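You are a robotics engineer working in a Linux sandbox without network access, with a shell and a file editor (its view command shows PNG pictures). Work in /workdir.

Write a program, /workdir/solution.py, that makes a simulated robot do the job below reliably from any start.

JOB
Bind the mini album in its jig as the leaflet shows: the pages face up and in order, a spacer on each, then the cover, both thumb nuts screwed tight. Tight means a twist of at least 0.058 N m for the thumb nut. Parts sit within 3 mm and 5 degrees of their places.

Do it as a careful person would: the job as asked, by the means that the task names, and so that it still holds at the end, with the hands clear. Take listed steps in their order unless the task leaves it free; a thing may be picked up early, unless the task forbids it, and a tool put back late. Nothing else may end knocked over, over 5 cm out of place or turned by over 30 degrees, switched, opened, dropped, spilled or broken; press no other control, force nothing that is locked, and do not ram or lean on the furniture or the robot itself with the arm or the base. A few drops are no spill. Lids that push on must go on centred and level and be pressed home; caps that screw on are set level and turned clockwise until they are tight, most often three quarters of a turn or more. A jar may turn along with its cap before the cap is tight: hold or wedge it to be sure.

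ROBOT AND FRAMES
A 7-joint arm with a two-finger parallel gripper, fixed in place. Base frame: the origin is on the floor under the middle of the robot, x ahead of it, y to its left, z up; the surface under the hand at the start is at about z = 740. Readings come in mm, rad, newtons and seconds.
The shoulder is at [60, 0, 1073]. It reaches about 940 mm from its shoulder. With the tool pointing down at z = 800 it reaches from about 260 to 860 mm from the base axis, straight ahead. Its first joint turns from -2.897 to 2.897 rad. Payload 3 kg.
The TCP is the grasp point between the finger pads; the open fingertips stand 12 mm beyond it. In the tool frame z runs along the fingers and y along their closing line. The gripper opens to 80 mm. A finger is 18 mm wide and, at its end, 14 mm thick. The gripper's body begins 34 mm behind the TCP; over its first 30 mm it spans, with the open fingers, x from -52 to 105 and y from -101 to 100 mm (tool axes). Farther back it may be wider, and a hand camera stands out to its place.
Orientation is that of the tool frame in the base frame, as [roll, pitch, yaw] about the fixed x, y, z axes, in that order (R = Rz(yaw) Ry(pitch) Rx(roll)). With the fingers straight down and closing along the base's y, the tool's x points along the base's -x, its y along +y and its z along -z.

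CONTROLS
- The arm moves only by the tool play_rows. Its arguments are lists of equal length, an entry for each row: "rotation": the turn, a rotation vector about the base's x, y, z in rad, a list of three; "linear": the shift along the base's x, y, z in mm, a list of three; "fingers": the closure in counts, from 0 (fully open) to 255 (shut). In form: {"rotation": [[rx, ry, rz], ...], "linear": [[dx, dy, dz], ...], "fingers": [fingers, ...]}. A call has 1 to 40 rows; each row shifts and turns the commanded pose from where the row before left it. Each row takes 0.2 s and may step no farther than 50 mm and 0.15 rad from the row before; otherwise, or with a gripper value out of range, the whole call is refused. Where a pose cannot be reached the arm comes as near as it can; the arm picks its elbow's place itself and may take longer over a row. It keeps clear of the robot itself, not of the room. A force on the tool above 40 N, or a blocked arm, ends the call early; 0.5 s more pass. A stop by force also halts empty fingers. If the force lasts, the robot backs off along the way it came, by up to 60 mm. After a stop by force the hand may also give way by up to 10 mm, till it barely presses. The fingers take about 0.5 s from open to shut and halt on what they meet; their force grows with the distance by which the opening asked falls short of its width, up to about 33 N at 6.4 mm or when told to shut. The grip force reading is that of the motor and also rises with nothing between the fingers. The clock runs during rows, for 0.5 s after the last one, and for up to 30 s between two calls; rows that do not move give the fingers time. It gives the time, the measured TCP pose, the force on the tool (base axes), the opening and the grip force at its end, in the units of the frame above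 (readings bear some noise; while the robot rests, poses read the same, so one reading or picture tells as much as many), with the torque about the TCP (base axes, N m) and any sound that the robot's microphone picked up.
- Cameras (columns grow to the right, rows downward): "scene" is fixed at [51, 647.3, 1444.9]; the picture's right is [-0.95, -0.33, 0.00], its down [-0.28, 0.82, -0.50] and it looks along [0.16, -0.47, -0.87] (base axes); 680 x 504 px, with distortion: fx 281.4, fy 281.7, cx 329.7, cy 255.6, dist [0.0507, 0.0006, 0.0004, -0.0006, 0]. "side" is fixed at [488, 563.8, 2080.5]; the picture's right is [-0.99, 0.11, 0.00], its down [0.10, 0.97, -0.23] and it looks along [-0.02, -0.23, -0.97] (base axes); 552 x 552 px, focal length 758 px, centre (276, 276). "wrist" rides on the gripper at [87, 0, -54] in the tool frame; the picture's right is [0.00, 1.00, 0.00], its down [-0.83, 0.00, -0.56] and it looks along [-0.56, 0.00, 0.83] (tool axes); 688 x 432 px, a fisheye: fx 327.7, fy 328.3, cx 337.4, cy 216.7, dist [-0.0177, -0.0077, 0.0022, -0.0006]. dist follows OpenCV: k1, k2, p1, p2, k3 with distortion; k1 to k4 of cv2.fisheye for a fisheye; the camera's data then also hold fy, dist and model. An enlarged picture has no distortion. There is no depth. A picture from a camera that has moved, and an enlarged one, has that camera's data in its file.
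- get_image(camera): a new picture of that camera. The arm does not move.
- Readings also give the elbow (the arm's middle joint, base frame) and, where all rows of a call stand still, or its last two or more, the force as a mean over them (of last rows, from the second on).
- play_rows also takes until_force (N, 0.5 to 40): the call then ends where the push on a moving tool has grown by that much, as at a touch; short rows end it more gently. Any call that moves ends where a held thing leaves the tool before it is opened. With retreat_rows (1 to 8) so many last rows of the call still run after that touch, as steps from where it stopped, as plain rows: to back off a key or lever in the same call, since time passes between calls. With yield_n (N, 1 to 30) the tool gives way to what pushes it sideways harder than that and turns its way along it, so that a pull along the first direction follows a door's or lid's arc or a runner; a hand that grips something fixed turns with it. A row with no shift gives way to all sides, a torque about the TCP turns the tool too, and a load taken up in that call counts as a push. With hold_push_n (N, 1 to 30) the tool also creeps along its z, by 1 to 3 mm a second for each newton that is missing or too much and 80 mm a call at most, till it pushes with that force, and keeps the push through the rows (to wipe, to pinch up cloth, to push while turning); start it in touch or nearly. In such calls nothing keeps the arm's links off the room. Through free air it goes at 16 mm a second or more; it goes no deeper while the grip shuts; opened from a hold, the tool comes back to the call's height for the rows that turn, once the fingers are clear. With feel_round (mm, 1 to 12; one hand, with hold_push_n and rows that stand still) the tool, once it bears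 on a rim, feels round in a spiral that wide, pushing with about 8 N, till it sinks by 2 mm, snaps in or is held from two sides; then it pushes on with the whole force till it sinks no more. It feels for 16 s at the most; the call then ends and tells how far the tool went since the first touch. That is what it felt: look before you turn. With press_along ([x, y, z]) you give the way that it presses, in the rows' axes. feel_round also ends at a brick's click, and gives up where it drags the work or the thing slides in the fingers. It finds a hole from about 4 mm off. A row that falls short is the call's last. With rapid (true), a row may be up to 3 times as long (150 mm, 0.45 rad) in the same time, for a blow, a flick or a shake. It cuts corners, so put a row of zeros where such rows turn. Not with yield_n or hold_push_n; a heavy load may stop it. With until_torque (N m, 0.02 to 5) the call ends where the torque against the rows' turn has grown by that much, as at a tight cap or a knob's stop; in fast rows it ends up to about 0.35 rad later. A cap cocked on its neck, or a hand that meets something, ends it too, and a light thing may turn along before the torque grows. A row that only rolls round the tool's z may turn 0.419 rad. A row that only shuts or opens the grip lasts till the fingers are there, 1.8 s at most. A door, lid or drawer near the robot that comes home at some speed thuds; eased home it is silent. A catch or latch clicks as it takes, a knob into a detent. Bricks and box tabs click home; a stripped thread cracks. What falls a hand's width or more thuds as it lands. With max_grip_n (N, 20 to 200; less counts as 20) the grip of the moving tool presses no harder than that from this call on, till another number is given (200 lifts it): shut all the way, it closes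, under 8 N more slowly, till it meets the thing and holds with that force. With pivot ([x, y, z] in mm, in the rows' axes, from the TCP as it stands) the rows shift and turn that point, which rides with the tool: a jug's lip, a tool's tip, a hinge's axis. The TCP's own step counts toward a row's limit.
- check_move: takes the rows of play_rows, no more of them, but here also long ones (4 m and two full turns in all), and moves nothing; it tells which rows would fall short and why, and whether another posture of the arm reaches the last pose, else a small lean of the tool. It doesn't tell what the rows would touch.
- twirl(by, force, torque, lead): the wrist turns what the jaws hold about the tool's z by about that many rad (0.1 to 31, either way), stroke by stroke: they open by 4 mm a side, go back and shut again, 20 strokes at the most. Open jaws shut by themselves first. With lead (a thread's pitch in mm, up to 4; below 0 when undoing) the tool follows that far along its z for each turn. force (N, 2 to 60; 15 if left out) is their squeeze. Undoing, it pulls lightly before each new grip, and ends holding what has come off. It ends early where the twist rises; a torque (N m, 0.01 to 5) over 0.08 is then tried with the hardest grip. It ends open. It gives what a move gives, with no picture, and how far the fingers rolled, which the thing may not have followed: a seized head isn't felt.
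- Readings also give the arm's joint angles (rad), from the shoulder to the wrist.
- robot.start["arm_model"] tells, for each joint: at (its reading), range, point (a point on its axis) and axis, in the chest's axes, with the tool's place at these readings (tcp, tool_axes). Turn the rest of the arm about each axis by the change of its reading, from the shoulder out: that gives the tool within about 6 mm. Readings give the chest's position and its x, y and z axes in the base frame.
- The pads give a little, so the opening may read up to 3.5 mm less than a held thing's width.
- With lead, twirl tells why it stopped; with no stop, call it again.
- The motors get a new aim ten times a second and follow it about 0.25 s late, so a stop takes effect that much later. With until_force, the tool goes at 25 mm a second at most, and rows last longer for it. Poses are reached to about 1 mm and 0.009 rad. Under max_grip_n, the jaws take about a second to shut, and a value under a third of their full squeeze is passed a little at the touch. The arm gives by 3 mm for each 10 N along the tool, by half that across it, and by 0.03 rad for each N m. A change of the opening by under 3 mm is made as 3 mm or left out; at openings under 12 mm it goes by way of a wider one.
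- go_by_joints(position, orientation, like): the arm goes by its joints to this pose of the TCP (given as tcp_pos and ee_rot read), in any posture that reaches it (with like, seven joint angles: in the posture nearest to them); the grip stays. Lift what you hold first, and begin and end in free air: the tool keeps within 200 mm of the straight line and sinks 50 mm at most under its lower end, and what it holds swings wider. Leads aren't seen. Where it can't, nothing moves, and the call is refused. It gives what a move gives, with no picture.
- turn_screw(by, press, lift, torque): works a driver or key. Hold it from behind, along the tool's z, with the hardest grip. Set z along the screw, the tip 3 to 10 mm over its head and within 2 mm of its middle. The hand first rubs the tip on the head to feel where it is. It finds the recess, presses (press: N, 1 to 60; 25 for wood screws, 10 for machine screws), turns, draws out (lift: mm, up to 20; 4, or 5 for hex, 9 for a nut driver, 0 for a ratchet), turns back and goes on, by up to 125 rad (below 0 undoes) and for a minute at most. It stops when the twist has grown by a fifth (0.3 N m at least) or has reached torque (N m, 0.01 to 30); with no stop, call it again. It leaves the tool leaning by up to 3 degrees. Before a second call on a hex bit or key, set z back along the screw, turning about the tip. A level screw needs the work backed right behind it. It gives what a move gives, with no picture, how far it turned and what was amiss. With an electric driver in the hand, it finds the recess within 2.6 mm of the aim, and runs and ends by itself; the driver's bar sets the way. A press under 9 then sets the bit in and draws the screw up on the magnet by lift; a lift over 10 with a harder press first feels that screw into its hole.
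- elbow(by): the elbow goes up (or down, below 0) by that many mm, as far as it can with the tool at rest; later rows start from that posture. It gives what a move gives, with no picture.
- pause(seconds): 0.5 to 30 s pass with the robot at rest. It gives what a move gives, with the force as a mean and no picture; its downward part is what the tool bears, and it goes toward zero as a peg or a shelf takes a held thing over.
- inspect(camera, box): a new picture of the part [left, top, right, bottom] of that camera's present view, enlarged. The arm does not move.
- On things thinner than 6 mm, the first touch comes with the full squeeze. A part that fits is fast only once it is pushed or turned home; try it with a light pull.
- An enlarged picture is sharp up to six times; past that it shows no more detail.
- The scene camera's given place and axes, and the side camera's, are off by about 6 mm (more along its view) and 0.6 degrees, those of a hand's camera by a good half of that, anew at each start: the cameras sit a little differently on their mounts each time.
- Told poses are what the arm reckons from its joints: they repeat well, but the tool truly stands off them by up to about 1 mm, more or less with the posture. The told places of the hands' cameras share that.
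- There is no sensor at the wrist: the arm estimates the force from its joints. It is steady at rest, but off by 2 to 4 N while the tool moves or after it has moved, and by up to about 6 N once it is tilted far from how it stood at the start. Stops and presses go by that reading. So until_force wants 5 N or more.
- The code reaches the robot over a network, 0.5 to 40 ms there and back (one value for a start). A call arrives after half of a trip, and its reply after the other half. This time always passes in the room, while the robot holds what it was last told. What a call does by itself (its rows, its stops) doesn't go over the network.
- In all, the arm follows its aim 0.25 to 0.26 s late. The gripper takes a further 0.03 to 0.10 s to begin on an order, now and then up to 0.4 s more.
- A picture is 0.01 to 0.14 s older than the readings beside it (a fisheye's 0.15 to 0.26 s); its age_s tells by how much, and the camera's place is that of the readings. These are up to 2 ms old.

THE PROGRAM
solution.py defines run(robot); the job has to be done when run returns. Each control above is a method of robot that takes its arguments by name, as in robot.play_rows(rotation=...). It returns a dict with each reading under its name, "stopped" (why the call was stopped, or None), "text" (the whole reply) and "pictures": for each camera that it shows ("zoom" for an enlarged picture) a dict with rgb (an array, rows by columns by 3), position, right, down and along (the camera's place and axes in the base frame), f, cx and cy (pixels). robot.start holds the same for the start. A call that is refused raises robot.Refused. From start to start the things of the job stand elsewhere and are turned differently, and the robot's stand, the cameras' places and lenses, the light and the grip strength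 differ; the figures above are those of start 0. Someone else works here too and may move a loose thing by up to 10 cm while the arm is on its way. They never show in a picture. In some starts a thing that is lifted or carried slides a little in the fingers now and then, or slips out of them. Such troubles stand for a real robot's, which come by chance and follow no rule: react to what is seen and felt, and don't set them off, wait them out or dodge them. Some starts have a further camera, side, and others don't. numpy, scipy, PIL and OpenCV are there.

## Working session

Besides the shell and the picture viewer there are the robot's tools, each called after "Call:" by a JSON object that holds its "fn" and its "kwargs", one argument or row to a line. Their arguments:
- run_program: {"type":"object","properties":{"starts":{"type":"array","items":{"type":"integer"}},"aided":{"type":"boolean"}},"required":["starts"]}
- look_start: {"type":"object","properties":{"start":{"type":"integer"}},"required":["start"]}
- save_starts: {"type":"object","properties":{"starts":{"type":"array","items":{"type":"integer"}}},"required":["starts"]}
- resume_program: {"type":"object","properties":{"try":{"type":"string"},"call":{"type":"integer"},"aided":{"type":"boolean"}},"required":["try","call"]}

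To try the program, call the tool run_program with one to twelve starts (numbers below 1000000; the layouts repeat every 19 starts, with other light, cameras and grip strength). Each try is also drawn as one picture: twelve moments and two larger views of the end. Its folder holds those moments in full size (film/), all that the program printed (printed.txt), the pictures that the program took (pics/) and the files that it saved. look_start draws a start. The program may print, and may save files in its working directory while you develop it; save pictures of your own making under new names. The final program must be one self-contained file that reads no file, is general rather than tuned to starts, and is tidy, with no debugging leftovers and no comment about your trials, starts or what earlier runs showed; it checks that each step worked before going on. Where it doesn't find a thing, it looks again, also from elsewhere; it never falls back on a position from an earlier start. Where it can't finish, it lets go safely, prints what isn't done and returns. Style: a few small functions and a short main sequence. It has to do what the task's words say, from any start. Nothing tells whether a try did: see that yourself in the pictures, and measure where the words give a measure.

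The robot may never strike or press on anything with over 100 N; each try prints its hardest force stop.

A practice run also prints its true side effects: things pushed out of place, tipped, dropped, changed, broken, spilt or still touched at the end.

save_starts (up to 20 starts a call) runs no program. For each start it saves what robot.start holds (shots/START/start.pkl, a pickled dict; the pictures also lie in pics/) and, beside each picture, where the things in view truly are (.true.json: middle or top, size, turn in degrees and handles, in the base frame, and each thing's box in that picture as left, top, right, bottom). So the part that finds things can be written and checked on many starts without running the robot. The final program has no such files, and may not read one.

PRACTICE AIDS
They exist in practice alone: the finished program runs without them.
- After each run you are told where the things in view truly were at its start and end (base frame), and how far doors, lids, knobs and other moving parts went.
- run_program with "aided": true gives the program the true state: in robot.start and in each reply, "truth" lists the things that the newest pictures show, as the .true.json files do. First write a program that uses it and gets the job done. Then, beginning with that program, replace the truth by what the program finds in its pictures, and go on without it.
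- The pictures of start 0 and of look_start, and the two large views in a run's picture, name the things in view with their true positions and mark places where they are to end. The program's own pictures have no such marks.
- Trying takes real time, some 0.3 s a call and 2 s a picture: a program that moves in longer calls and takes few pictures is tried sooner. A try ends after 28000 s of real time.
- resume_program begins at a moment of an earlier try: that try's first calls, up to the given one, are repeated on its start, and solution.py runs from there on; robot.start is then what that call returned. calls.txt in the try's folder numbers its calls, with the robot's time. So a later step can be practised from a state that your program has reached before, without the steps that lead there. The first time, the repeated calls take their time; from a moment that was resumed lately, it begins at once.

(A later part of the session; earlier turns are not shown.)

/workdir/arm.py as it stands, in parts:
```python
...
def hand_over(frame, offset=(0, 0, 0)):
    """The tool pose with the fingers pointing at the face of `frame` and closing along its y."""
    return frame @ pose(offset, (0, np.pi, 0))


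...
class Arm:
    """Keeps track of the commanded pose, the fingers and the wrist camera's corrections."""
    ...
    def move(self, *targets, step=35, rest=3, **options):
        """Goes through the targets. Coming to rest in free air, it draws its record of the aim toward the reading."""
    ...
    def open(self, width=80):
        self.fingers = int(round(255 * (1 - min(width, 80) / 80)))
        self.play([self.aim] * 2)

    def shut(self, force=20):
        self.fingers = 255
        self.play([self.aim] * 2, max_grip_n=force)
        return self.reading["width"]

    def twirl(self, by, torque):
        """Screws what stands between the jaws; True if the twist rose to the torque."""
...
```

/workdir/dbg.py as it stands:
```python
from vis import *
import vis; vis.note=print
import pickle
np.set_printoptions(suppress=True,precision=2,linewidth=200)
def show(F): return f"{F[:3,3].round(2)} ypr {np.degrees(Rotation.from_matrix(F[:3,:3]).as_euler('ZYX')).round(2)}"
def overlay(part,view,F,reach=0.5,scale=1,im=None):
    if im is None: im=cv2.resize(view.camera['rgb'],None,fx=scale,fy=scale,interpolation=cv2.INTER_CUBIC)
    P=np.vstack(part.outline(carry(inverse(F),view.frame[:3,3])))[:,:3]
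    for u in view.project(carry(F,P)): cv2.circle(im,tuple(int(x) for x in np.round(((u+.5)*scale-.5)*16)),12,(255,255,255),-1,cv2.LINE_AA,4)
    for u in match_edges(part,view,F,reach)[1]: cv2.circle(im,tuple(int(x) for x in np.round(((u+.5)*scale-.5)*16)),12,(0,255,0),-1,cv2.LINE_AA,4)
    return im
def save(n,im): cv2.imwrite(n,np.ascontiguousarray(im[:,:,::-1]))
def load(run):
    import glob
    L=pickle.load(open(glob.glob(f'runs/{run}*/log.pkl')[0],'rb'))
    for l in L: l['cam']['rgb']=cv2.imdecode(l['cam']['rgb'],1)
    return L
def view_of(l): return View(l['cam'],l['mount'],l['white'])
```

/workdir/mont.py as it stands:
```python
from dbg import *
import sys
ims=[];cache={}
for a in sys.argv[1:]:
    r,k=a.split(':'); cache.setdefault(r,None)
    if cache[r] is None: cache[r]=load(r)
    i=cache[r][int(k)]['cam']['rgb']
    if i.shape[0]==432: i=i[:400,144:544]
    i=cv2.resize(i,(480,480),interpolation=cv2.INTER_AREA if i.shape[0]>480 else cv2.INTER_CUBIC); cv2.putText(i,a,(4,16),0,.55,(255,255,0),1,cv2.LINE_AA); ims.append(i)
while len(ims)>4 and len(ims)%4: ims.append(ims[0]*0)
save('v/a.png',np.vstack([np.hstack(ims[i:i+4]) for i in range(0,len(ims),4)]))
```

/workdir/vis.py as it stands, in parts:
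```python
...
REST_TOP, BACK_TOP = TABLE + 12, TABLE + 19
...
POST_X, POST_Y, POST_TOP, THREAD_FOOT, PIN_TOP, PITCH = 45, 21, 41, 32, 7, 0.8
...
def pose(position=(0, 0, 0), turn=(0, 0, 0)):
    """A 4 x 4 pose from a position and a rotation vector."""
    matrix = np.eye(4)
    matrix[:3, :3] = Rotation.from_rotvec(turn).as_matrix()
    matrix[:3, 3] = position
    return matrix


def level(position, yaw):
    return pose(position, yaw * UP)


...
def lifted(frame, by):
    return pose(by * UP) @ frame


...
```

```bash
cd /workdir; ls runs/046_start219; ls runs | tail -15; cat runs/046_start219/calls.txt | tail -90 | cut -c1-260
```

```text
calls.txt
film
film.png
joints.txt
log.pkl
notes.txt
pics
printed.txt
solution.py
045_start26
045_start31
045_start32
045_start34
045_start35
046_start213
046_start214
046_start215
046_start216
046_start217
046_start218
046_start219
046_start220
046_start221
046_start222
350 958.0 s play_rows
351 959.1 s play_rows
352 990.0 s twirl
353 999.2 s twirl
354 1027.7 s twirl
355 1038.4 s twirl
356 1039.3 s play_rows
357 1040.4 s play_rows
358 1042.4 s play_rows
359 1043.7 s play_rows
360 1043.7 s inspect
361 1047.6 s play_rows
362 1048.7 s play_rows
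363 1051.2 s play_rows
364 1052.3 s play_rows
365 1064.0 s twirl
366 1077.0 s twirl
367 1078.0 s play_rows
368 1079.1 s play_rows
369 1083.8 s play_rows
370 1085.2 s play_rows
371 1085.2 s inspect
372 1089.0 s play_rows
373 1090.1 s play_rows
374 1092.6 s play_rows
375 1093.7 s play_rows
376 1105.2 s twirl
377 1115.9 s twirl
378 1116.9 s play_rows
379 1118.0 s play_rows
380 1122.1 s play_rows
381 1123.6 s play_rows
382 1123.7 s inspect
383 1127.5 s play_rows
384 1128.8 s play_rows
385 1131.3 s play_rows
386 1132.5 s play_rows
387 1143.9 s twirl
388 1154.4 s twirl
389 1155.3 s play_rows
390 1156.4 s play_rows
391 1160.6 s play_rows
392 1161.9 s play_rows
393 1161.9 s inspect
394 1165.8 s play_rows
395 1167.1 s play_rows
396 1169.6 s play_rows
397 1171.1 s play_rows
398 1182.7 s twirl
399 1193.4 s twirl
400 1194.3 s play_rows
401 1195.4 s play_rows
402 1199.6 s play_rows
403 1200.9 s play_rows
404 1200.9 s inspect
405 1204.8 s play_rows
406 1206.1 s play_rows
407 1208.6 s play_rows
408 1209.7 s play_rows
409 1221.4 s twirl
410 1232.5 s twirl
411 1233.5 s play_rows
412 1234.6 s play_rows
413 1238.7 s play_rows
414 1240.0 s play_rows
415 1240.1 s inspect
416 1243.9 s play_rows
417 1245.2 s play_rows
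418 1247.7 s play_rows
419 1248.9 s play_rows
420 1260.7 s twirl
421 1271.1 s twirl
422 1272.1 s play_rows
423 1273.2 s play_rows
424 1277.3 s play_rows
425 1278.6 s play_rows
426 1278.7 s inspect
427 1282.5 s play_rows
428 1283.8 s play_rows
429 1286.3 s play_rows
430 1287.5 s play_rows
431 1299.0 s twirl
432 1311.7 s twirl
433 1312.6 s play_rows
434 1313.8 s play_rows
435 1318.7 s play_rows
436 1320.0 s play_rows
437 1320.0 s inspect
438 1321.0 s play_rows
439 1323.1 s play_rows
```

```bash
cd /workdir; cp solution.py sol_046.py; cat > solution.py <<'EOF'
def run(robot):
    print(robot.start["text"][:1500])
EOF
cat build.sh; cat dev.py
```

```text
#!/bin/sh
cd /workdir
if [ "$1" = final ]; then cat vis.py arm.py main.py | grep -v '#D$' > solution.py; else cat vis.py dev.py arm.py ${1:-main.py} > solution.py; fi
python -m py_compile solution.py


import pickle
LOG, TAG = [], [""]
np.set_printoptions(suppress=True, precision=2, linewidth=200, legacy="1.25")
def show(F): return f"{F[:3,3].round(2)} ypr {np.degrees(Rotation.from_matrix(F[:3,:3]).as_euler('ZYX')).round(2)}"
NOTES, JOINTS = [], []
def note(*a): NOTES.append(f"[{len(LOG)-1}] " + " ".join(str(x) for x in a))
def dump():
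    np.savetxt("joints.txt", np.array(JOINTS), fmt="%7.2f")
    open("notes.txt", "w").write("\n".join(NOTES) + "\n")
    for l in LOG:
        l["cam"] = dict(l["cam"]); l["cam"]["rgb"] = cv2.imencode(".png", l["cam"]["rgb"])[1]
    pickle.dump(LOG, open("log.pkl", "wb"))
def recheck(arm, bench):
    for x in (-POST_X, POST_X):
        standing, _ = look_on_posts(arm, bench, NUT, x)
        grip = standing @ holds(NUT, standing)[0][1]
        arm.travel(lifted(grip, 20), bench.album); arm.open(opening_for(NUT)); arm.move(grip, step=3); arm.shut(200)
        ok = arm.twirl(2, 0.1)
        note("RECHECK", x, ok, arm.reading.get("fingers rolled"))
        arm.open(opening_for(NUT))
    arm.move(lifted(arm.aim, 60), step=12)
```

Call:
{"fn": "resume_program", "kwargs": {
  "try": "046_start219",
  "call": 376
}}

```text
start 219: the program ran to its end; ended at 1105 s after 0 calls; force stops 0; side effects: none; picture: runs/047_start219/film.png
truly, at the start (base frame, mm): heart page middle [444.0, 59.0, 755.0], turned -93.0 degrees; spacer strip middle [298.0, -128.0, 754.0], turned -93.0 degrees; star page middle [369.0, -379.0, 755.0], turned -90.0 degrees; spacer strip middle [332.0, -130.0, 754.0], turned -93.0 degrees; leaf page middle [354.0, 67.0, 755.0], turned -96.0 degrees; spacer strip middle [366.0, -132.0, 754.0], turned -93.0 degrees; butterfly page middle [548.0, -371.0, 755.0], turned -84.0 degrees; spacer strip middle [400.0, -134.0, 754.0], turned -93.0 degrees; flower page middle [533.0, 51.0, 755.0], turned -97.0 degrees; spacer strip middle [434.0, -136.0, 754.0], turned -93.0 degrees; album cover middle [458.0, -375.0, 753.0], turned -86.0 degrees; thumb nut middle [680.0, 111.0, 746.0], turned -61.0 degrees; thumb nut middle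 [620.0, -68.0, 746.0], turned 85.0 degrees; page rest middle [458.0, -375.0, 746.0], turned -87.0 degrees; spacer rest middle [366.0, -132.0, 746.0], turned -93.0 degrees; album back middle [528.0, -163.0, 778.0], turned -90.0 degrees
truly, at the end (base frame, mm): heart page middle [528.0, -163.0, 762.0], turned -90.0 degrees; spacer strip middle [549.0, -163.0, 786.0], turned -90.0 degrees; star page middle [528.0, -163.0, 768.0], turned -90.0 degrees; spacer strip middle [549.0, -163.0, 781.0], turned -90.0 degrees; leaf page middle [528.0, -163.0, 774.0], turned -90.0 degrees; spacer strip middle [549.0, -163.0, 775.0], turned -90.0 degrees; butterfly page middle [528.0, -163.0, 780.0], turned -90.0 degrees; spacer strip middle [549.0, -163.0, 769.0], turned -90.0 degrees; flower page middle [528.0, -163.0, 785.0], turned -90.0 degrees; spacer strip middle [549.0, -163.0, 763.0], turned -90.0 degrees; album cover middle [528.0, -163.0, 790.0], turned -90.0 degrees; thumb nut middle [549.0, -208.0, 797.0], turned -154.0 degrees; thumb nut middle [549.0, -118.0, 797.0], turned -98.0 degrees; album back middle [528.0, -163.0, 778.0], turned -90.0 degrees; spacer rest middle [366.0, -132.0, 746.0], turned -93.0 degrees; page rest middle [444.0, 59.0, 746.0], turned -95.0 degrees
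clock: 1105.2
tcp_pos: [549.4, -117.6, 809.8]
ee_rot: [-3.141, -0.004, 1.124]
force: [0.6, -2.2, 0.4]
mean force: [0.58, -2.14, 0.36]
moment: [0.29, 0.07, -0.11]
width: 27.8
grasp_force: 0.0
joint angles: [0.187, 0.4, -0.377, 2.365, 0.361, 0.428, 1.522]
elbow: [255.9, 6.1, 1334.0]
chest position: [0.1, 0.0, 1072.9]
chest axes: [[1.0, 0.0, 0.0], [0.0, 1.0, 0.0], [0.0, 0.0, 1.0]]
fingers rolled: 0.384
strokes: 2
stopped: the twist at the wrist rose to the torque asked for
```

```bash
cd /workdir; cat > main_tw.py <<'EOF'

def nuts(robot):
    r = robot.inspect(camera="scene", box=[0, 0, 680, 504]) if False else robot.get_image(camera="wrist")
    t = r["truth"]
    t = t if isinstance(t, list) else t.get("things", t)
    return [(np.round(x.get("middle", x.get("top")), 1).tolist(), x.get("turn")) for x in t if "nut" in str(x.get("name", ""))] or str(t)[:1500]

def run(robot):
    arm = Arm(robot)
    arm.fingers = int(255 * (1 - 28 / 80))
    print(nuts(robot))
    album = level([528, -163, BACK_TOP], -np.pi / 2)
    for x in (45, -45, 45, -45):
        standing = album @ pose((x, POST_Y, 803.3 - 6.5 - BACK_TOP))
        grip = hand_over(standing, (0, 0, 13))
        arm.open(30)
        arm.move(lifted(arm.aim, 25))
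        arm.move(lifted(grip, 25))
        arm.move(grip, step=3)
        print("x", x, arm.reading["tcp_pos"], nuts(robot))
        arm.shut(200)
        print(" shut", arm.reading["width"], nuts(robot))
        for by in (20, 2, 2):
            arm.twirl(by, 0.11)
            print(" twirl", arm.reading["fingers rolled"], arm.reading["strokes"], arm.reading["stopped"], arm.reading["moment"], nuts(robot))
EOF
./build.sh main_tw.py; python - <<'EOF'
import json,glob
f=glob.glob('/workdir/shots/*/pics/*.true.json')[0]
print(open(f).read()[:900])
EOF
grep -n "BACK_TOP\b" vis.py | head -3
```

```text
{"time_s": 0.0, "things": [{"name": "heart page", "centre": [-13.0, 483.0, 755.0], "size": [140.0, 58.0, 6.0], "yaw": 13.0, "tilt": 0, "foot_top_z": [752.0, 758.0], "box": [377, -126, 469, -1]}, {"name": "spacer strip", "centre": [180.0, 317.0, 754.0], "size": [140.0, 16.0, 4.0], "yaw": -17.0, "tilt": 0, "foot_top_z": [752.0, 756.0], "box": [250, 34, 290, 152]}, {"name": "star page", "centre": [411.0, 399.0, 755.0], "size": [140.0, 58.0, 6.0], "yaw": -12.0, "tilt": 0, "foot_top_z": [752.0, 758.0], "box": [313, 211, 372, 290]}, {"name": "spacer strip", "centre": [190.0, 350.0, 754.0], "size": [140.0, 16.0, 4.0], "yaw": -17.0, "tilt": 0, "foot_top_z": [752.0, 756.0], "box": [277, 42, 319, 159]}, {"name": "leaf page", "centre": [4.0, 395.0, 755.0], "size": [140.0, 58.0, 6.0], "yaw": 10.0, "tilt": 0, "foot_top_z": [752.0, 758.0], "box": [282, -115, 375, 4]}, {"name": "spacer strip", "centre"
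21:REST_TOP, BACK_TOP = TABLE + 12, TABLE + 19
395:    points[..., 2] = np.where((abs(chroma(colours)) > 0.15) & (beyond(part, x, y) > 7), BACK_TOP, TABLE)
```

```bash
cd /workdir; python - <<'EOF'
s=open('main_tw.py').read()
s=s.replace('''    return [(np.round(x.get("middle", x.get("top")), 1).tolist(), x.get("turn")) for x in t if "nut" in str(x.get("name", ""))] or str(t)[:1500]''','''    return [(x["centre"][1:], x["yaw"]) for x in t if "nut" in x["name"]] or str(t)[:300]''')
s=s.replace("803.3 - 6.5 - BACK_TOP","796.7 - BACK_TOP")
open('main_tw.py','w').write(s)
EOF
./build.sh main_tw.py; grep -n "NUT = \|NUT=" vis.py; sed -n 1,60p vis.py
```

```text
144:NUT = Part("thumb nut", BRASS, 18, 18, 10.5, partial(nut_outline, 10.5), ())
"""Binds the mini album: five pages with a spacer on each, the cover, and two thumb nuts screwed tight.

Parts are found by their colour and outline in the wrist camera, which is first calibrated on the album back.
Poses are 4 x 4 matrices in the base frame, in mm.
"""
from collections import namedtuple
from contextlib import contextmanager, suppress
from dataclasses import dataclass
from functools import partial
from itertools import combinations
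from operator import itemgetter

import cv2
import numpy as np
from scipy.ndimage import gaussian_filter1d, label
from scipy.optimize import least_squares
from scipy.spatial.transform import Rotation

UP = np.array([0.0, 0.0, 1.0])
TABLE = 740
REST_TOP, BACK_TOP = TABLE + 12, TABLE + 19
# The posts and the jig's pins, measured from the middle of the album back's top face.
POST_X, POST_Y, POST_TOP, THREAD_FOOT, PIN_TOP, PITCH = 45, 21, 41, 32, 7, 0.8


# ---- Geometry ----

def pose(position=(0, 0, 0), turn=(0, 0, 0)):
    """A 4 x 4 pose from a position and a rotation vector."""
    matrix = np.eye(4)
    matrix[:3, :3] = Rotation.from_rotvec(turn).as_matrix()
    matrix[:3, 3] = position
    return matrix


def level(position, yaw):
    return pose(position, yaw * UP)


def nudged(frame, change):
    return frame @ pose(change[:3], change[3:])


def lifted(frame, by):
    return pose(by * UP) @ frame


def carry(frame, points):
    return np.asarray(points, float) @ frame[:3, :3].T + frame[:3, 3]


def yaw_of(frame):
    return np.arctan2(frame[1, 0], frame[0, 0])


def tilt_of(frame):
    return np.arccos(min(1.0, abs(frame[2, 2])))


inverse = np.linalg.inv
```

Call:
{"fn": "resume_program", "kwargs": {
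  "try": "046_start219",
  "call": 377,
  "aided": true
}}

```text
start 219: the program ran to its end; ended at 1298 s after 53 calls; force stops 0; side effects: none; picture: runs/048_start219/film.png
truly, at the start (base frame, mm): heart page middle [444.0, 59.0, 755.0], turned -93.0 degrees; spacer strip middle [298.0, -128.0, 754.0], turned -93.0 degrees; star page middle [369.0, -379.0, 755.0], turned -90.0 degrees; spacer strip middle [332.0, -130.0, 754.0], turned -93.0 degrees; leaf page middle [354.0, 67.0, 755.0], turned -96.0 degrees; spacer strip middle [366.0, -132.0, 754.0], turned -93.0 degrees; butterfly page middle [548.0, -371.0, 755.0], turned -84.0 degrees; spacer strip middle [400.0, -134.0, 754.0], turned -93.0 degrees; flower page middle [533.0, 51.0, 755.0], turned -97.0 degrees; spacer strip middle [434.0, -136.0, 754.0], turned -93.0 degrees; album cover middle [458.0, -375.0, 753.0], turned -86.0 degrees; thumb nut middle [680.0, 111.0, 746.0], turned -61.0 degrees; thumb nut middle [620.0, -68.0, 746.0], turned 85.0 degrees; page rest middle [458.0, -375.0, 746.0], turned -87.0 degrees; spacer rest middle [366.0, -132.0, 746.0], turned -93.0 degrees; album back middle [528.0, -163.0, 778.0], turned -90.0 degrees
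truly, at the end (base frame, mm): heart page middle [528.0, -163.0, 762.0], turned -90.0 degrees; spacer strip middle [549.0, -163.0, 786.0], turned -90.0 degrees; star page middle [528.0, -163.0, 768.0], turned -90.0 degrees; spacer strip middle [549.0, -163.0, 781.0], turned -90.0 degrees; leaf page middle [528.0, -163.0, 774.0], turned -90.0 degrees; spacer strip middle [549.0, -163.0, 775.0], turned -90.0 degrees; butterfly page middle [528.0, -163.0, 780.0], turned -91.0 degrees; spacer strip middle [549.0, -163.0, 769.0], turned -90.0 degrees; flower page middle [528.0, -163.0, 785.0], turned -90.0 degrees; spacer strip middle [549.0, -163.0, 763.0], turned -90.0 degrees; album cover middle [528.0, -163.0, 790.0], turned -90.0 degrees; thumb nut middle [549.0, -208.0, 797.0], turned -157.0 degrees; thumb nut middle [549.0, -118.0, 797.0], turned -99.0 degrees; album back middle [528.0, -163.0, 778.0], turned -90.0 degrees; spacer rest middle [366.0, -132.0, 746.0], turned -93.0 degrees; page rest middle [444.0, 59.0, 746.0], turned -95.0 degrees
[([-208.0, 797.0], -154.0), ([-118.0, 797.0], -98.0)]
x 45 [549.1, -208.3, 810.2] [([-208.0, 797.0], -154.0), ([-118.0, 797.0], -98.0)]
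 shut 16.8 [([-208.0, 797.0], -154.0), ([-118.0, 797.0], -98.0)]
 twirl 0.384 2 the twist at the wrist rose to the torque asked for [0.28, -0.02, -0.23] [([-208.0, 797.0], -155.0), ([-118.0, 797.0], -98.0)]
 twirl 0.035 2 the twist at the wrist rose to the torque asked for [0.17, -0.04, -0.19] [([-208.0, 797.0], -156.0), ([-118.0, 797.0], -98.0)]
 twirl 0.035 2 the twist at the wrist rose to the torque asked for [-0.12, 0.09, -0.18] [([-208.0, 797.0], -157.0), ([-118.0, 797.0], -98.0)]
x -45 [548.9, -118.3, 810.0] [([-208.0, 797.0], -157.0), ([-118.0, 797.0], -98.0)]
 shut 16.8 [([-208.0, 797.0], -156.0), ([-118.0, 797.0], -98.0)]
 twirl 0.384 2 the twist at the wrist rose to the torque asked for [0.12, -0.02, -0.18] [([-207.0, 797.0], -156.0), ([-117.0, 797.0], -98.0)]
 twirl 0.489 2 the twist at the wrist rose to the torque asked for [0.18, -0.04, -0.06] [([-208.0, 797.0], -156.0), ([-118.0, 797.0], -99.0)]
 twirl 0.017 2 the twist at the wrist rose to the torque asked for [0.04, -0.08, -0.23] [([-208.0, 797.0], -156.0), ([-118.0, 797.0], -99.0)]
x 45 [549.1, -208.1, 809.3] [([-208.0, 797.0], -156.0), ([-118.0, 797.0], -99.0)]
 shut 16.8 [([-208.0, 797.0], -156.0), ([-118.0, 797.0], -98.0)]
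 twirl 0.384 2 the twist at the wrist rose to the torque asked for [0.08, -0.07, -0.23] [([-208.0, 797.0], -157.0), ([-118.0, 797.0], -99.0)]
 twirl 0.035 2 the twist at the wrist rose to the torque asked for [0.09, -0.06, -0.22] [([-208.0, 797.0], -157.0), ([-118.0, 797.0], -99.0)]
 twirl 0.471 2 the twist at the wrist rose to the torque asked for [0.07, -0.24, -0.07] [([-208.0, 797.0], -157.0), ([-118.0, 797.0], -99.0)]
x -45 [548.9, -118.2, 810.0] [([-208.0, 797.0], -157.0), ([-118.0, 797.0], -99.0)]
 shut 16.8 [([-208.0, 797.0], -156.0), ([-118.0, 797.0], -98.0)]
 twirl 0.384 2 the twist at the wrist rose to the torque asked for [0.03, 0.05, -0.12] [([-208.0, 797.0], -157.0), ([-118.0, 797.0], -99.0)]
 twirl 0.017 2 the twist at the wrist rose to the torque asked for [-0.17, -0.14, -0.15] [([-208.0, 797.0], -157.0), ([-118.0, 797.0], -99.0)]
 twirl 0.314 2 the twist at the wrist rose to the torque asked for [0.02, 0.03, -0.19] [([-208.0, 797.0], -157.0), ([-118.0, 797.0], -99.0)]
```

```bash
cd /workdir; grep -n "^\[\(3[6-9]\|4[0-5]\)\]" runs/046_start220/notes.txt | cut -c1-250
```

```text
71:[36]   posts [0.24 0.04 0.11] 1.0
72:[36] PLACED spacer strip [-0.38 -0.18  0.2 ] ypr [ 0.02  0.01 -0.  ] [0.96, 0.96, 0.02, 0.02, 0.03, 0.02, 0.02] 202.4
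73:[36]   spine 1.0
74:[36] UNTANGLE [-1.412, 0.201, 1.086, 1.957, -0.316, 1.585, -0.216] [-0.361, 0.098, -0.026, 1.965, -0.178, 1.546, -0.339] None [-0.2 -0.2  0.1]
75:[37]   seen 0.75 0.95 True [-222.57 -209.29   -4.97] ypr [5.74 0.01 0.01]
76:[37] hold -3.6 [-222.57 -209.29   -4.97] ypr [5.74 0.01 0.01] lean 0.0 0.0 1.0 [134.3 122.3 130.2 143.3 123.5]
77:[38] close leaf page 0.89 [319.77  10.72 753.74] ypr [-84.25  -0.05  -0.2 ]
78:[38] at grip [ 0.2  0.2 -0.3] [0.7, 0.7, 1.9]
79:[39]   level 44 err [[-0.92, 0.62, 0.63], [-0.92, 0.58, 0.24]] q 0.88 off [[-0.92, 0.62], [-0.92, 0.58]] F -1.3 held [-0.1 -0.1  7.9] 57.1
80:[40]   level 37.5 err [[-0.16, 0.17, -0.17], [-0.16, 0.19, -0.04]] q 0.86 off [[-0.16, 0.17], [-0.16, 0.19]] F -1.4 held [ 0.1 -0.   8.3] 57.1
81:[41]   level 34 err [[-0.21, 0.32, -0.3], [-0.21, 0.28, -0.27]] q 0.82 off [[-0.21, 0.32], [-0.21, 0.28]] F -1.2 held [0.1 0.  7.9] 57.1
82:[42]   level 28.5 err [[-0.02, 0.3, 0.27], [-0.02, 0.4, 0.68]] q 0.83 off [[-0.02, 0.3], [-0.02, 0.4]] F -0.4 held [0.1 0.4 8.1] 57.1
83:[42] STOP stopped in row 1: the force on the tool passed its limit at 40 N (the readings are from af [527.7, -214.5, 784.0] [-0.7, -0.8, 0.6] 64.1 241.6
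84:[43]   posts [-0.39  0.33  0.49] 1.0
85:[43] PLACED leaf page [-0.45  0.32  0.26] ypr [-0.3   0.08  0.02] [0.95, 0.95, 0.95, 0.37, 0.37, 0.07] 247.7
86:[43]   spine 1.0
87:[43] UNTANGLE [-2.227, -0.541, 1.66, 1.96, 0.241, 1.562, -0.724] [-0.398, 0.101, 0.016, 1.962, -0.183, 1.55, -0.339] None [0.  0.1 0. ]
88:[44]   seen 0.83 0.75 False [-275.59 -134.58   -3.43] ypr [-83.05   0.01  -0.  ]
89:[44]   seen 0.78 0.9 True [ -37.58 -216.95   -4.52] ypr [7.43 0.01 0.01]
90:[44]   seen 0.78 0.91 True [ -46.77 -148.89   -5.11] ypr [7.7  0.01 0.01]
91:[44]   seen 0.77 0.56 False [-177.79 -126.65   -4.72] ypr [-83.12   0.01  -0.  ]
92:[44]   seen 0.77 0.9 True [ -42.18 -182.99   -5.2 ] ypr [7.56 0.01 0.01]
93:[44]   seen 0.62 0.23 False [ 184.79 -209.87   -4.73] ypr [-81.27   0.01  -0.01]
94:[44]   seen 0.58 0.15 False [ 240.06 -236.49   -4.19] ypr [2.53 0.01 0.01]
95:[44]   seen 0.56 0.35 False [ 281.56 -191.81   -4.33] ypr [-84.23   0.01  -0.01]
96:[44]   pair [ -37.94 -216.09   -4.86] ypr [-172.28   -0.01   -0.01]
97:[44]   pair [ -42.12 -181.72   -2.4 ] ypr [-172.7    -0.01   -0.01]
98:[44]   pair [ -46.67 -148.16   -2.03] ypr [-172.29   -0.01   -0.01]
99:[44] hold -4.97 [ -46.77 -148.89   -5.11] ypr [7.7  0.01 0.01] lean 0.0 0.0 1.0 [ 69.7  26.4  71.7  70.  103.2]
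100:[45] close spacer strip 0.86 [ 381.33 -166.06  756.43] ypr [-82.51   0.23   0.27]
101:[45]   holes 2.9 0.3 [ 381.5  -165.99  756.37] ypr [-82.35   0.     0.  ]
102:[45] at grip [ 0.5  0.4 -0.2] [-1.0, 1.8, -1.3]
```

```bash
cd /workdir; grep -n "^\[\(8[6-9]\|9[0-9]\|10[0-5]\)\]" runs/046_start215/notes.txt | cut -c1-220
```

```text
190:[87]   seen 0.82 0.88 True [206.27  98.74  -8.01] ypr [135.09  -0.02  -0.01]
191:[87] hold -2.98 [206.27  98.74  -8.01] ypr [165.09  -0.02  -0.02] lean 0.0 0.0 1.0 [66.4 52.5 25.1 24.  31. ]
192:[88] close thumb nut 0.96 [ 217.54 -668.8   750.31] ypr [30. -0. -0.]
193:[88] at grip [ 0.2 -0.1 -0.4] [-0.5, 1.8, 0.7]
194:[88] GRASP FAILED 0.0
195:[89]   seen 0.73 1.0 True [-115.38 -111.47   -8.06] ypr [135.09  -0.02  -0.01]
196:[89]   seen 0.73 0.98 True [287.95  76.58  -7.97] ypr [135.09  -0.02  -0.01]
197:[89] hold -3.56 [-115.38 -111.47   -8.06] ypr [75.09 -0.02  0.02] lean 0.0 0.0 1.0 [59.5 47.5 39.4 68.5 81.5]
198:[90] close thumb nut 0.94 [ 296.47 -292.49  750.25] ypr [-60.   0.   0.]
199:[90] at grip [ 0.2 -0.   0.4] [-1.2, 1.1, 1.5]
200:[91] nut in hand [-0.11 -0.17 -0.45] ypr [ 0.02 -0.11  0.21] [-0.24  0.11 -0.28] ypr [ 0.02 -0.11  0.21] 0.6
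201:[91] on tip [-0.3  0.3  0.2] [0.0, 1.2, 2.1] [0. 0.]
202:[91] twirl 0.11 None 19.897 [338.7, -436.1, 812.2] [0.3, -0.5, -0.5] 27.9 1.925 
203:[91] twirl 0.11 the twist at the wrist rose to the torque asked for 18.012 [339.8, -436.6, 810.8] [-1.0, 0.5, -0.5] 27.9 0.487 
204:[91] twirl 0.11 the twist at the wrist rose to the torque asked for 0.035 [339.8, -436.7, 810.7] [-0.8, 1.2, 1.0] 27.9 0.644 
205:[92] PLACED thumb nut [0.3  0.   0.73] ypr [-0. -0. -0.] [0.92, 0.92] 712.0
206:[93]   seen 0.81 0.98 True [289.29  76.07  -8.01] ypr [135.09  -0.02  -0.01]
207:[93] hold -1.77 [289.29  76.07  -8.01] ypr [-14.91   0.02   0.02] lean 0.25 0.0 0.9999999999999999 [30.4 15.8 12.6 15.7 24.1]
208:[94] close thumb nut 1.0 [ 142.87 -711.31  750.3 ] ypr [-150.    0.    0.]
209:[94] STOP stopped in row 22: the force on the tool changed by as much as was asked; the commanded po [144.9, -711.3, 762.2] [0.4, -0.1, 0.9] 28.3 726.6
210:[94] at grip [2.  0.  5.4] [0.4, -0.1, 0.9]
211:[94] GRASP FAILED 28.3
212:[95]   seen 0.83 1.0 True [289.22  76.    -8.03] ypr [135.09  -0.02  -0.01]
213:[95] hold -0.41 [289.22  76.    -8.03] ypr [15.09  0.    0.02] lean 0.25 0.0 0.9999999999999999 [31.7 15.6 14.2 37.3 24.3]
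214:[96] close thumb nut 1.0 [ 142.99 -711.27  750.27] ypr [-120.    0.    0.]
215:[96] STOP stopped in row 22: the force on the tool changed by as much as was asked; the commanded po [144.5, -710.5, 765.8] [-0.2, 0.2, 1.6] 27.6 747.6
216:[96] at grip [1.5 0.8 9. ] [-0.2, 0.2, 1.6]
217:[96] GRASP FAILED 27.6
218:[97]   seen 0.73 0.9 True [288.67  74.68  -7.98] ypr [135.09  -0.02  -0.01]
219:[97] hold 1.52 [288.67  74.68  -7.98] ypr [-14.91   0.02   0.02] lean 0.25 0.0 0.9999999999999999 [31.1 16.1 14.1 16.8 24.3]
220:[98] close thumb nut 1.0 [ 143.23 -711.04  750.28] ypr [-150.    0.   -0.]
221:[98] STOP stopped in row 22: the force on the tool changed by as much as was asked; the commanded po [143.9, -710.0, 762.0] [-1.9, 0.5, 0.8] 28.2 768.3
222:[98] at grip [0.7 1.  5.2] [-1.9, 0.5, 0.8]
223:[98] GRASP FAILED 28.2
224:[99]   seen 0.76 0.92 True [288.79  75.44  -8.01] ypr [135.09  -0.02  -0.01]
225:[99] hold 2.33 [288.79  75.44  -8.01] ypr [15.09  0.    0.02] lean 0.25 0.0 0.9999999999999999 [31.3 15.6 14.3 37.7 24. ]
226:[100] close thumb nut 1.0 [ 142.81 -711.39  750.29] ypr [-120.    0.   -0.]
227:[100] STOP stopped in row 22: the force on the tool changed by as much as was asked; the commanded po [144.0, -710.1, 765.2] [1.2, 0.4, 0.5] 28.3 788.4
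228:[100] at grip [1.2 1.3 8.4] [1.2, 0.4, 0.5]
229:[100] GRASP FAILED 28.3
230:[101]   seen 0.74 1.0 True [289.3   75.26  -8.  ] ypr [135.09  -0.02  -0.01]
231:[101] hold 4.13 [289.3   75.26  -8.  ] ypr [-14.91   0.02   0.02] lean 0.25 0.0 0.9999999999999999 [30.3 15.6 13.4 16.1 23.9]
232:[102] close thumb nut 1.0 [ 142.88 -711.22  750.28] ypr [-150.    0.   -0.]
233:[102] at grip [ 0.5 -0.2  0.1] [-0.5, 0.4, 2.1]
234:[103] nut in hand [-1.66 -0.36 -0.12] ypr [-0.09 14.5  -0.06] [-1.42  0.1  -0.07] ypr [-0.09 14.5  -0.06] 0.79
235:[103] STOP stopped in row 9: the force on the tool changed by as much as was asked; the commanded pos [288.1, -446.7, 808.5] [-0.6, -0.8, 1.6] 17.0 822.0
236:[104] close thumb nut 0.9 [ 287.95 -446.52  801.74] ypr [-135.09   -0.01   -0.02]
237:[104] at grip [-0.3  0.4  0.3] [1.6, 0.0, 2.2]
238:[105] nut in hand [ 0.08  0.41 -0.26] ypr [-0.18 -0.3   0.01] [ 0.45 -0.18 -0.05] ypr [-0.18 -0.3   0.01] 0.73
239:[105] on tip [-0.8  0.7 -0.1] [1.1, -0.3, -0.2] [0. 0.]
240:[105] twirl 0.11 None 20.001 [275.9, -499.8, 810.6] [-0.7, 1.5, -0.4] 27.9 1.81 
241:[105] twirl 0.11 the twist at the wrist rose to the torque asked for 18.029 [276.2, -499.7, 808.6] [-2.8, 0.6, -0.7] 28.1 0.759 
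242:[105] twirl 0.11 the twist at the wrist rose to the torque asked for 0.035 [276.6, -499.7, 808.7] [0.0, 2.1, -0.7] 28.1 0.85 
```

```bash
cd /workdir; awk '$1>=36 && $1<=43' runs/046_start220/joints.txt | cut -c1-200; grep -n "23[5-9]\.\|24[0-9]\." runs/046_start220/calls.txt | head -20; python mont.py 046_start220:41 046_start220:42 046_start220:43 046_start215:93 046_start215:94 046_start215:102
```

```text
  36.00  205.10  488.10 -213.70 1049.00   -1.41    0.20    1.09    1.96   -0.32    1.58   -0.22  147.90  -87.90 1374.90   -0.12    0.09    0.12
  37.00  213.70  318.60   16.90  824.60   -1.02   -0.69    1.56    3.02    1.41    0.70    0.65   25.00  213.00 1318.00    0.10   -0.10    0.20
  38.00  214.90  318.60   17.00  824.60   -1.02   -0.69    1.56    3.02    1.41    0.70    0.65   25.00  213.00 1318.00    0.07    0.03    0.14
  38.00  220.20  320.00   10.90  761.90   -1.44   -0.74    2.03    2.90    1.75    0.67    0.39  101.90  248.00 1281.00    0.17    0.13   -0.36
  38.00  221.50  320.00   11.00  761.90   -1.44   -0.74    2.03    2.90    1.75    0.67    0.39  101.90  248.00 1281.00    0.12    0.19   -0.25
  38.00  223.40  320.00   10.80  835.50   -0.97   -0.69    1.47    3.03    1.34    0.72    0.67   16.90  208.00 1321.10    0.12   -0.01    0.55
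  38.00  226.50  528.00 -213.60  816.50   -2.41   -0.85    2.02    2.24    1.13    0.84    0.41  303.00  120.10 1254.90   -0.38    0.09    0.45
  38.00  228.00  528.90 -212.90  813.30   -2.41   -0.85    2.03    2.24    1.14    0.84    0.41  303.90  120.10 1254.00    0.43    0.76    0.31
  39.00  229.90  528.40 -213.80  806.50   -2.42   -0.86    2.05    2.24    1.16    0.82    0.39  307.00  120.00 1248.90    0.10    0.03    0.22
  40.00  231.60  528.50 -213.70  802.50   -2.43   -0.87    2.06    2.24    1.17    0.82    0.39  309.00  120.00 1247.10    0.27    0.22   -0.65
  41.00  237.30  528.20 -214.00  797.70   -2.44   -0.88    2.07    2.23    1.19    0.81    0.38  311.00  119.00 1244.00   -0.01    1.46    0.35
  41.00  238.60  528.20 -214.00  797.80   -2.44   -0.88    2.07    2.23    1.18    0.81    0.38  311.00  119.00 1244.00   -0.01   -0.04    0.45
  42.00  240.90  528.30 -214.10  783.60   -2.46   -0.90    2.10    2.21    1.20    0.81    0.37  318.00  116.90 1235.00    0.39   -0.03   -0.29
  42.00  241.60  527.70 -214.50  784.00   -2.46   -0.90    2.10    2.22    1.20    0.81    0.37  318.00  117.20 1236.00   -0.32   -0.42    0.20
  42.00  243.10  527.30 -213.90  834.70   -2.37   -0.83    1.97    2.25    1.10    0.87    0.42  295.00  123.90 1262.10   -0.40    0.60   -0.30
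  42.00  246.60  528.40 -213.70  869.90   -2.44   -0.56    2.04    2.29    0.78    0.74   -0.96  258.90   72.10 1321.90    0.20    0.20    0.00
  42.00  247.70  528.40 -213.70  869.90   -2.44   -0.56    2.04    2.29    0.78    0.74   -0.96  258.90   72.10 1321.90    0.14    0.14    0.00
  43.00  250.40  489.00 -213.10 1049.30   -2.23   -0.54    1.66    1.96    0.24    1.56   -0.72  228.00   83.90 1340.00    0.44    0.44   -0.10
132:132 237.3 s play_rows
133:133 238.6 s play_rows
134:134 238.6 s inspect
135:135 240.9 s play_rows
136:136 241.6 s play_rows
137:137 243.1 s play_rows
138:138 246.6 s play_rows
139:139 247.7 s play_rows
140:140 247.7 s inspect
```

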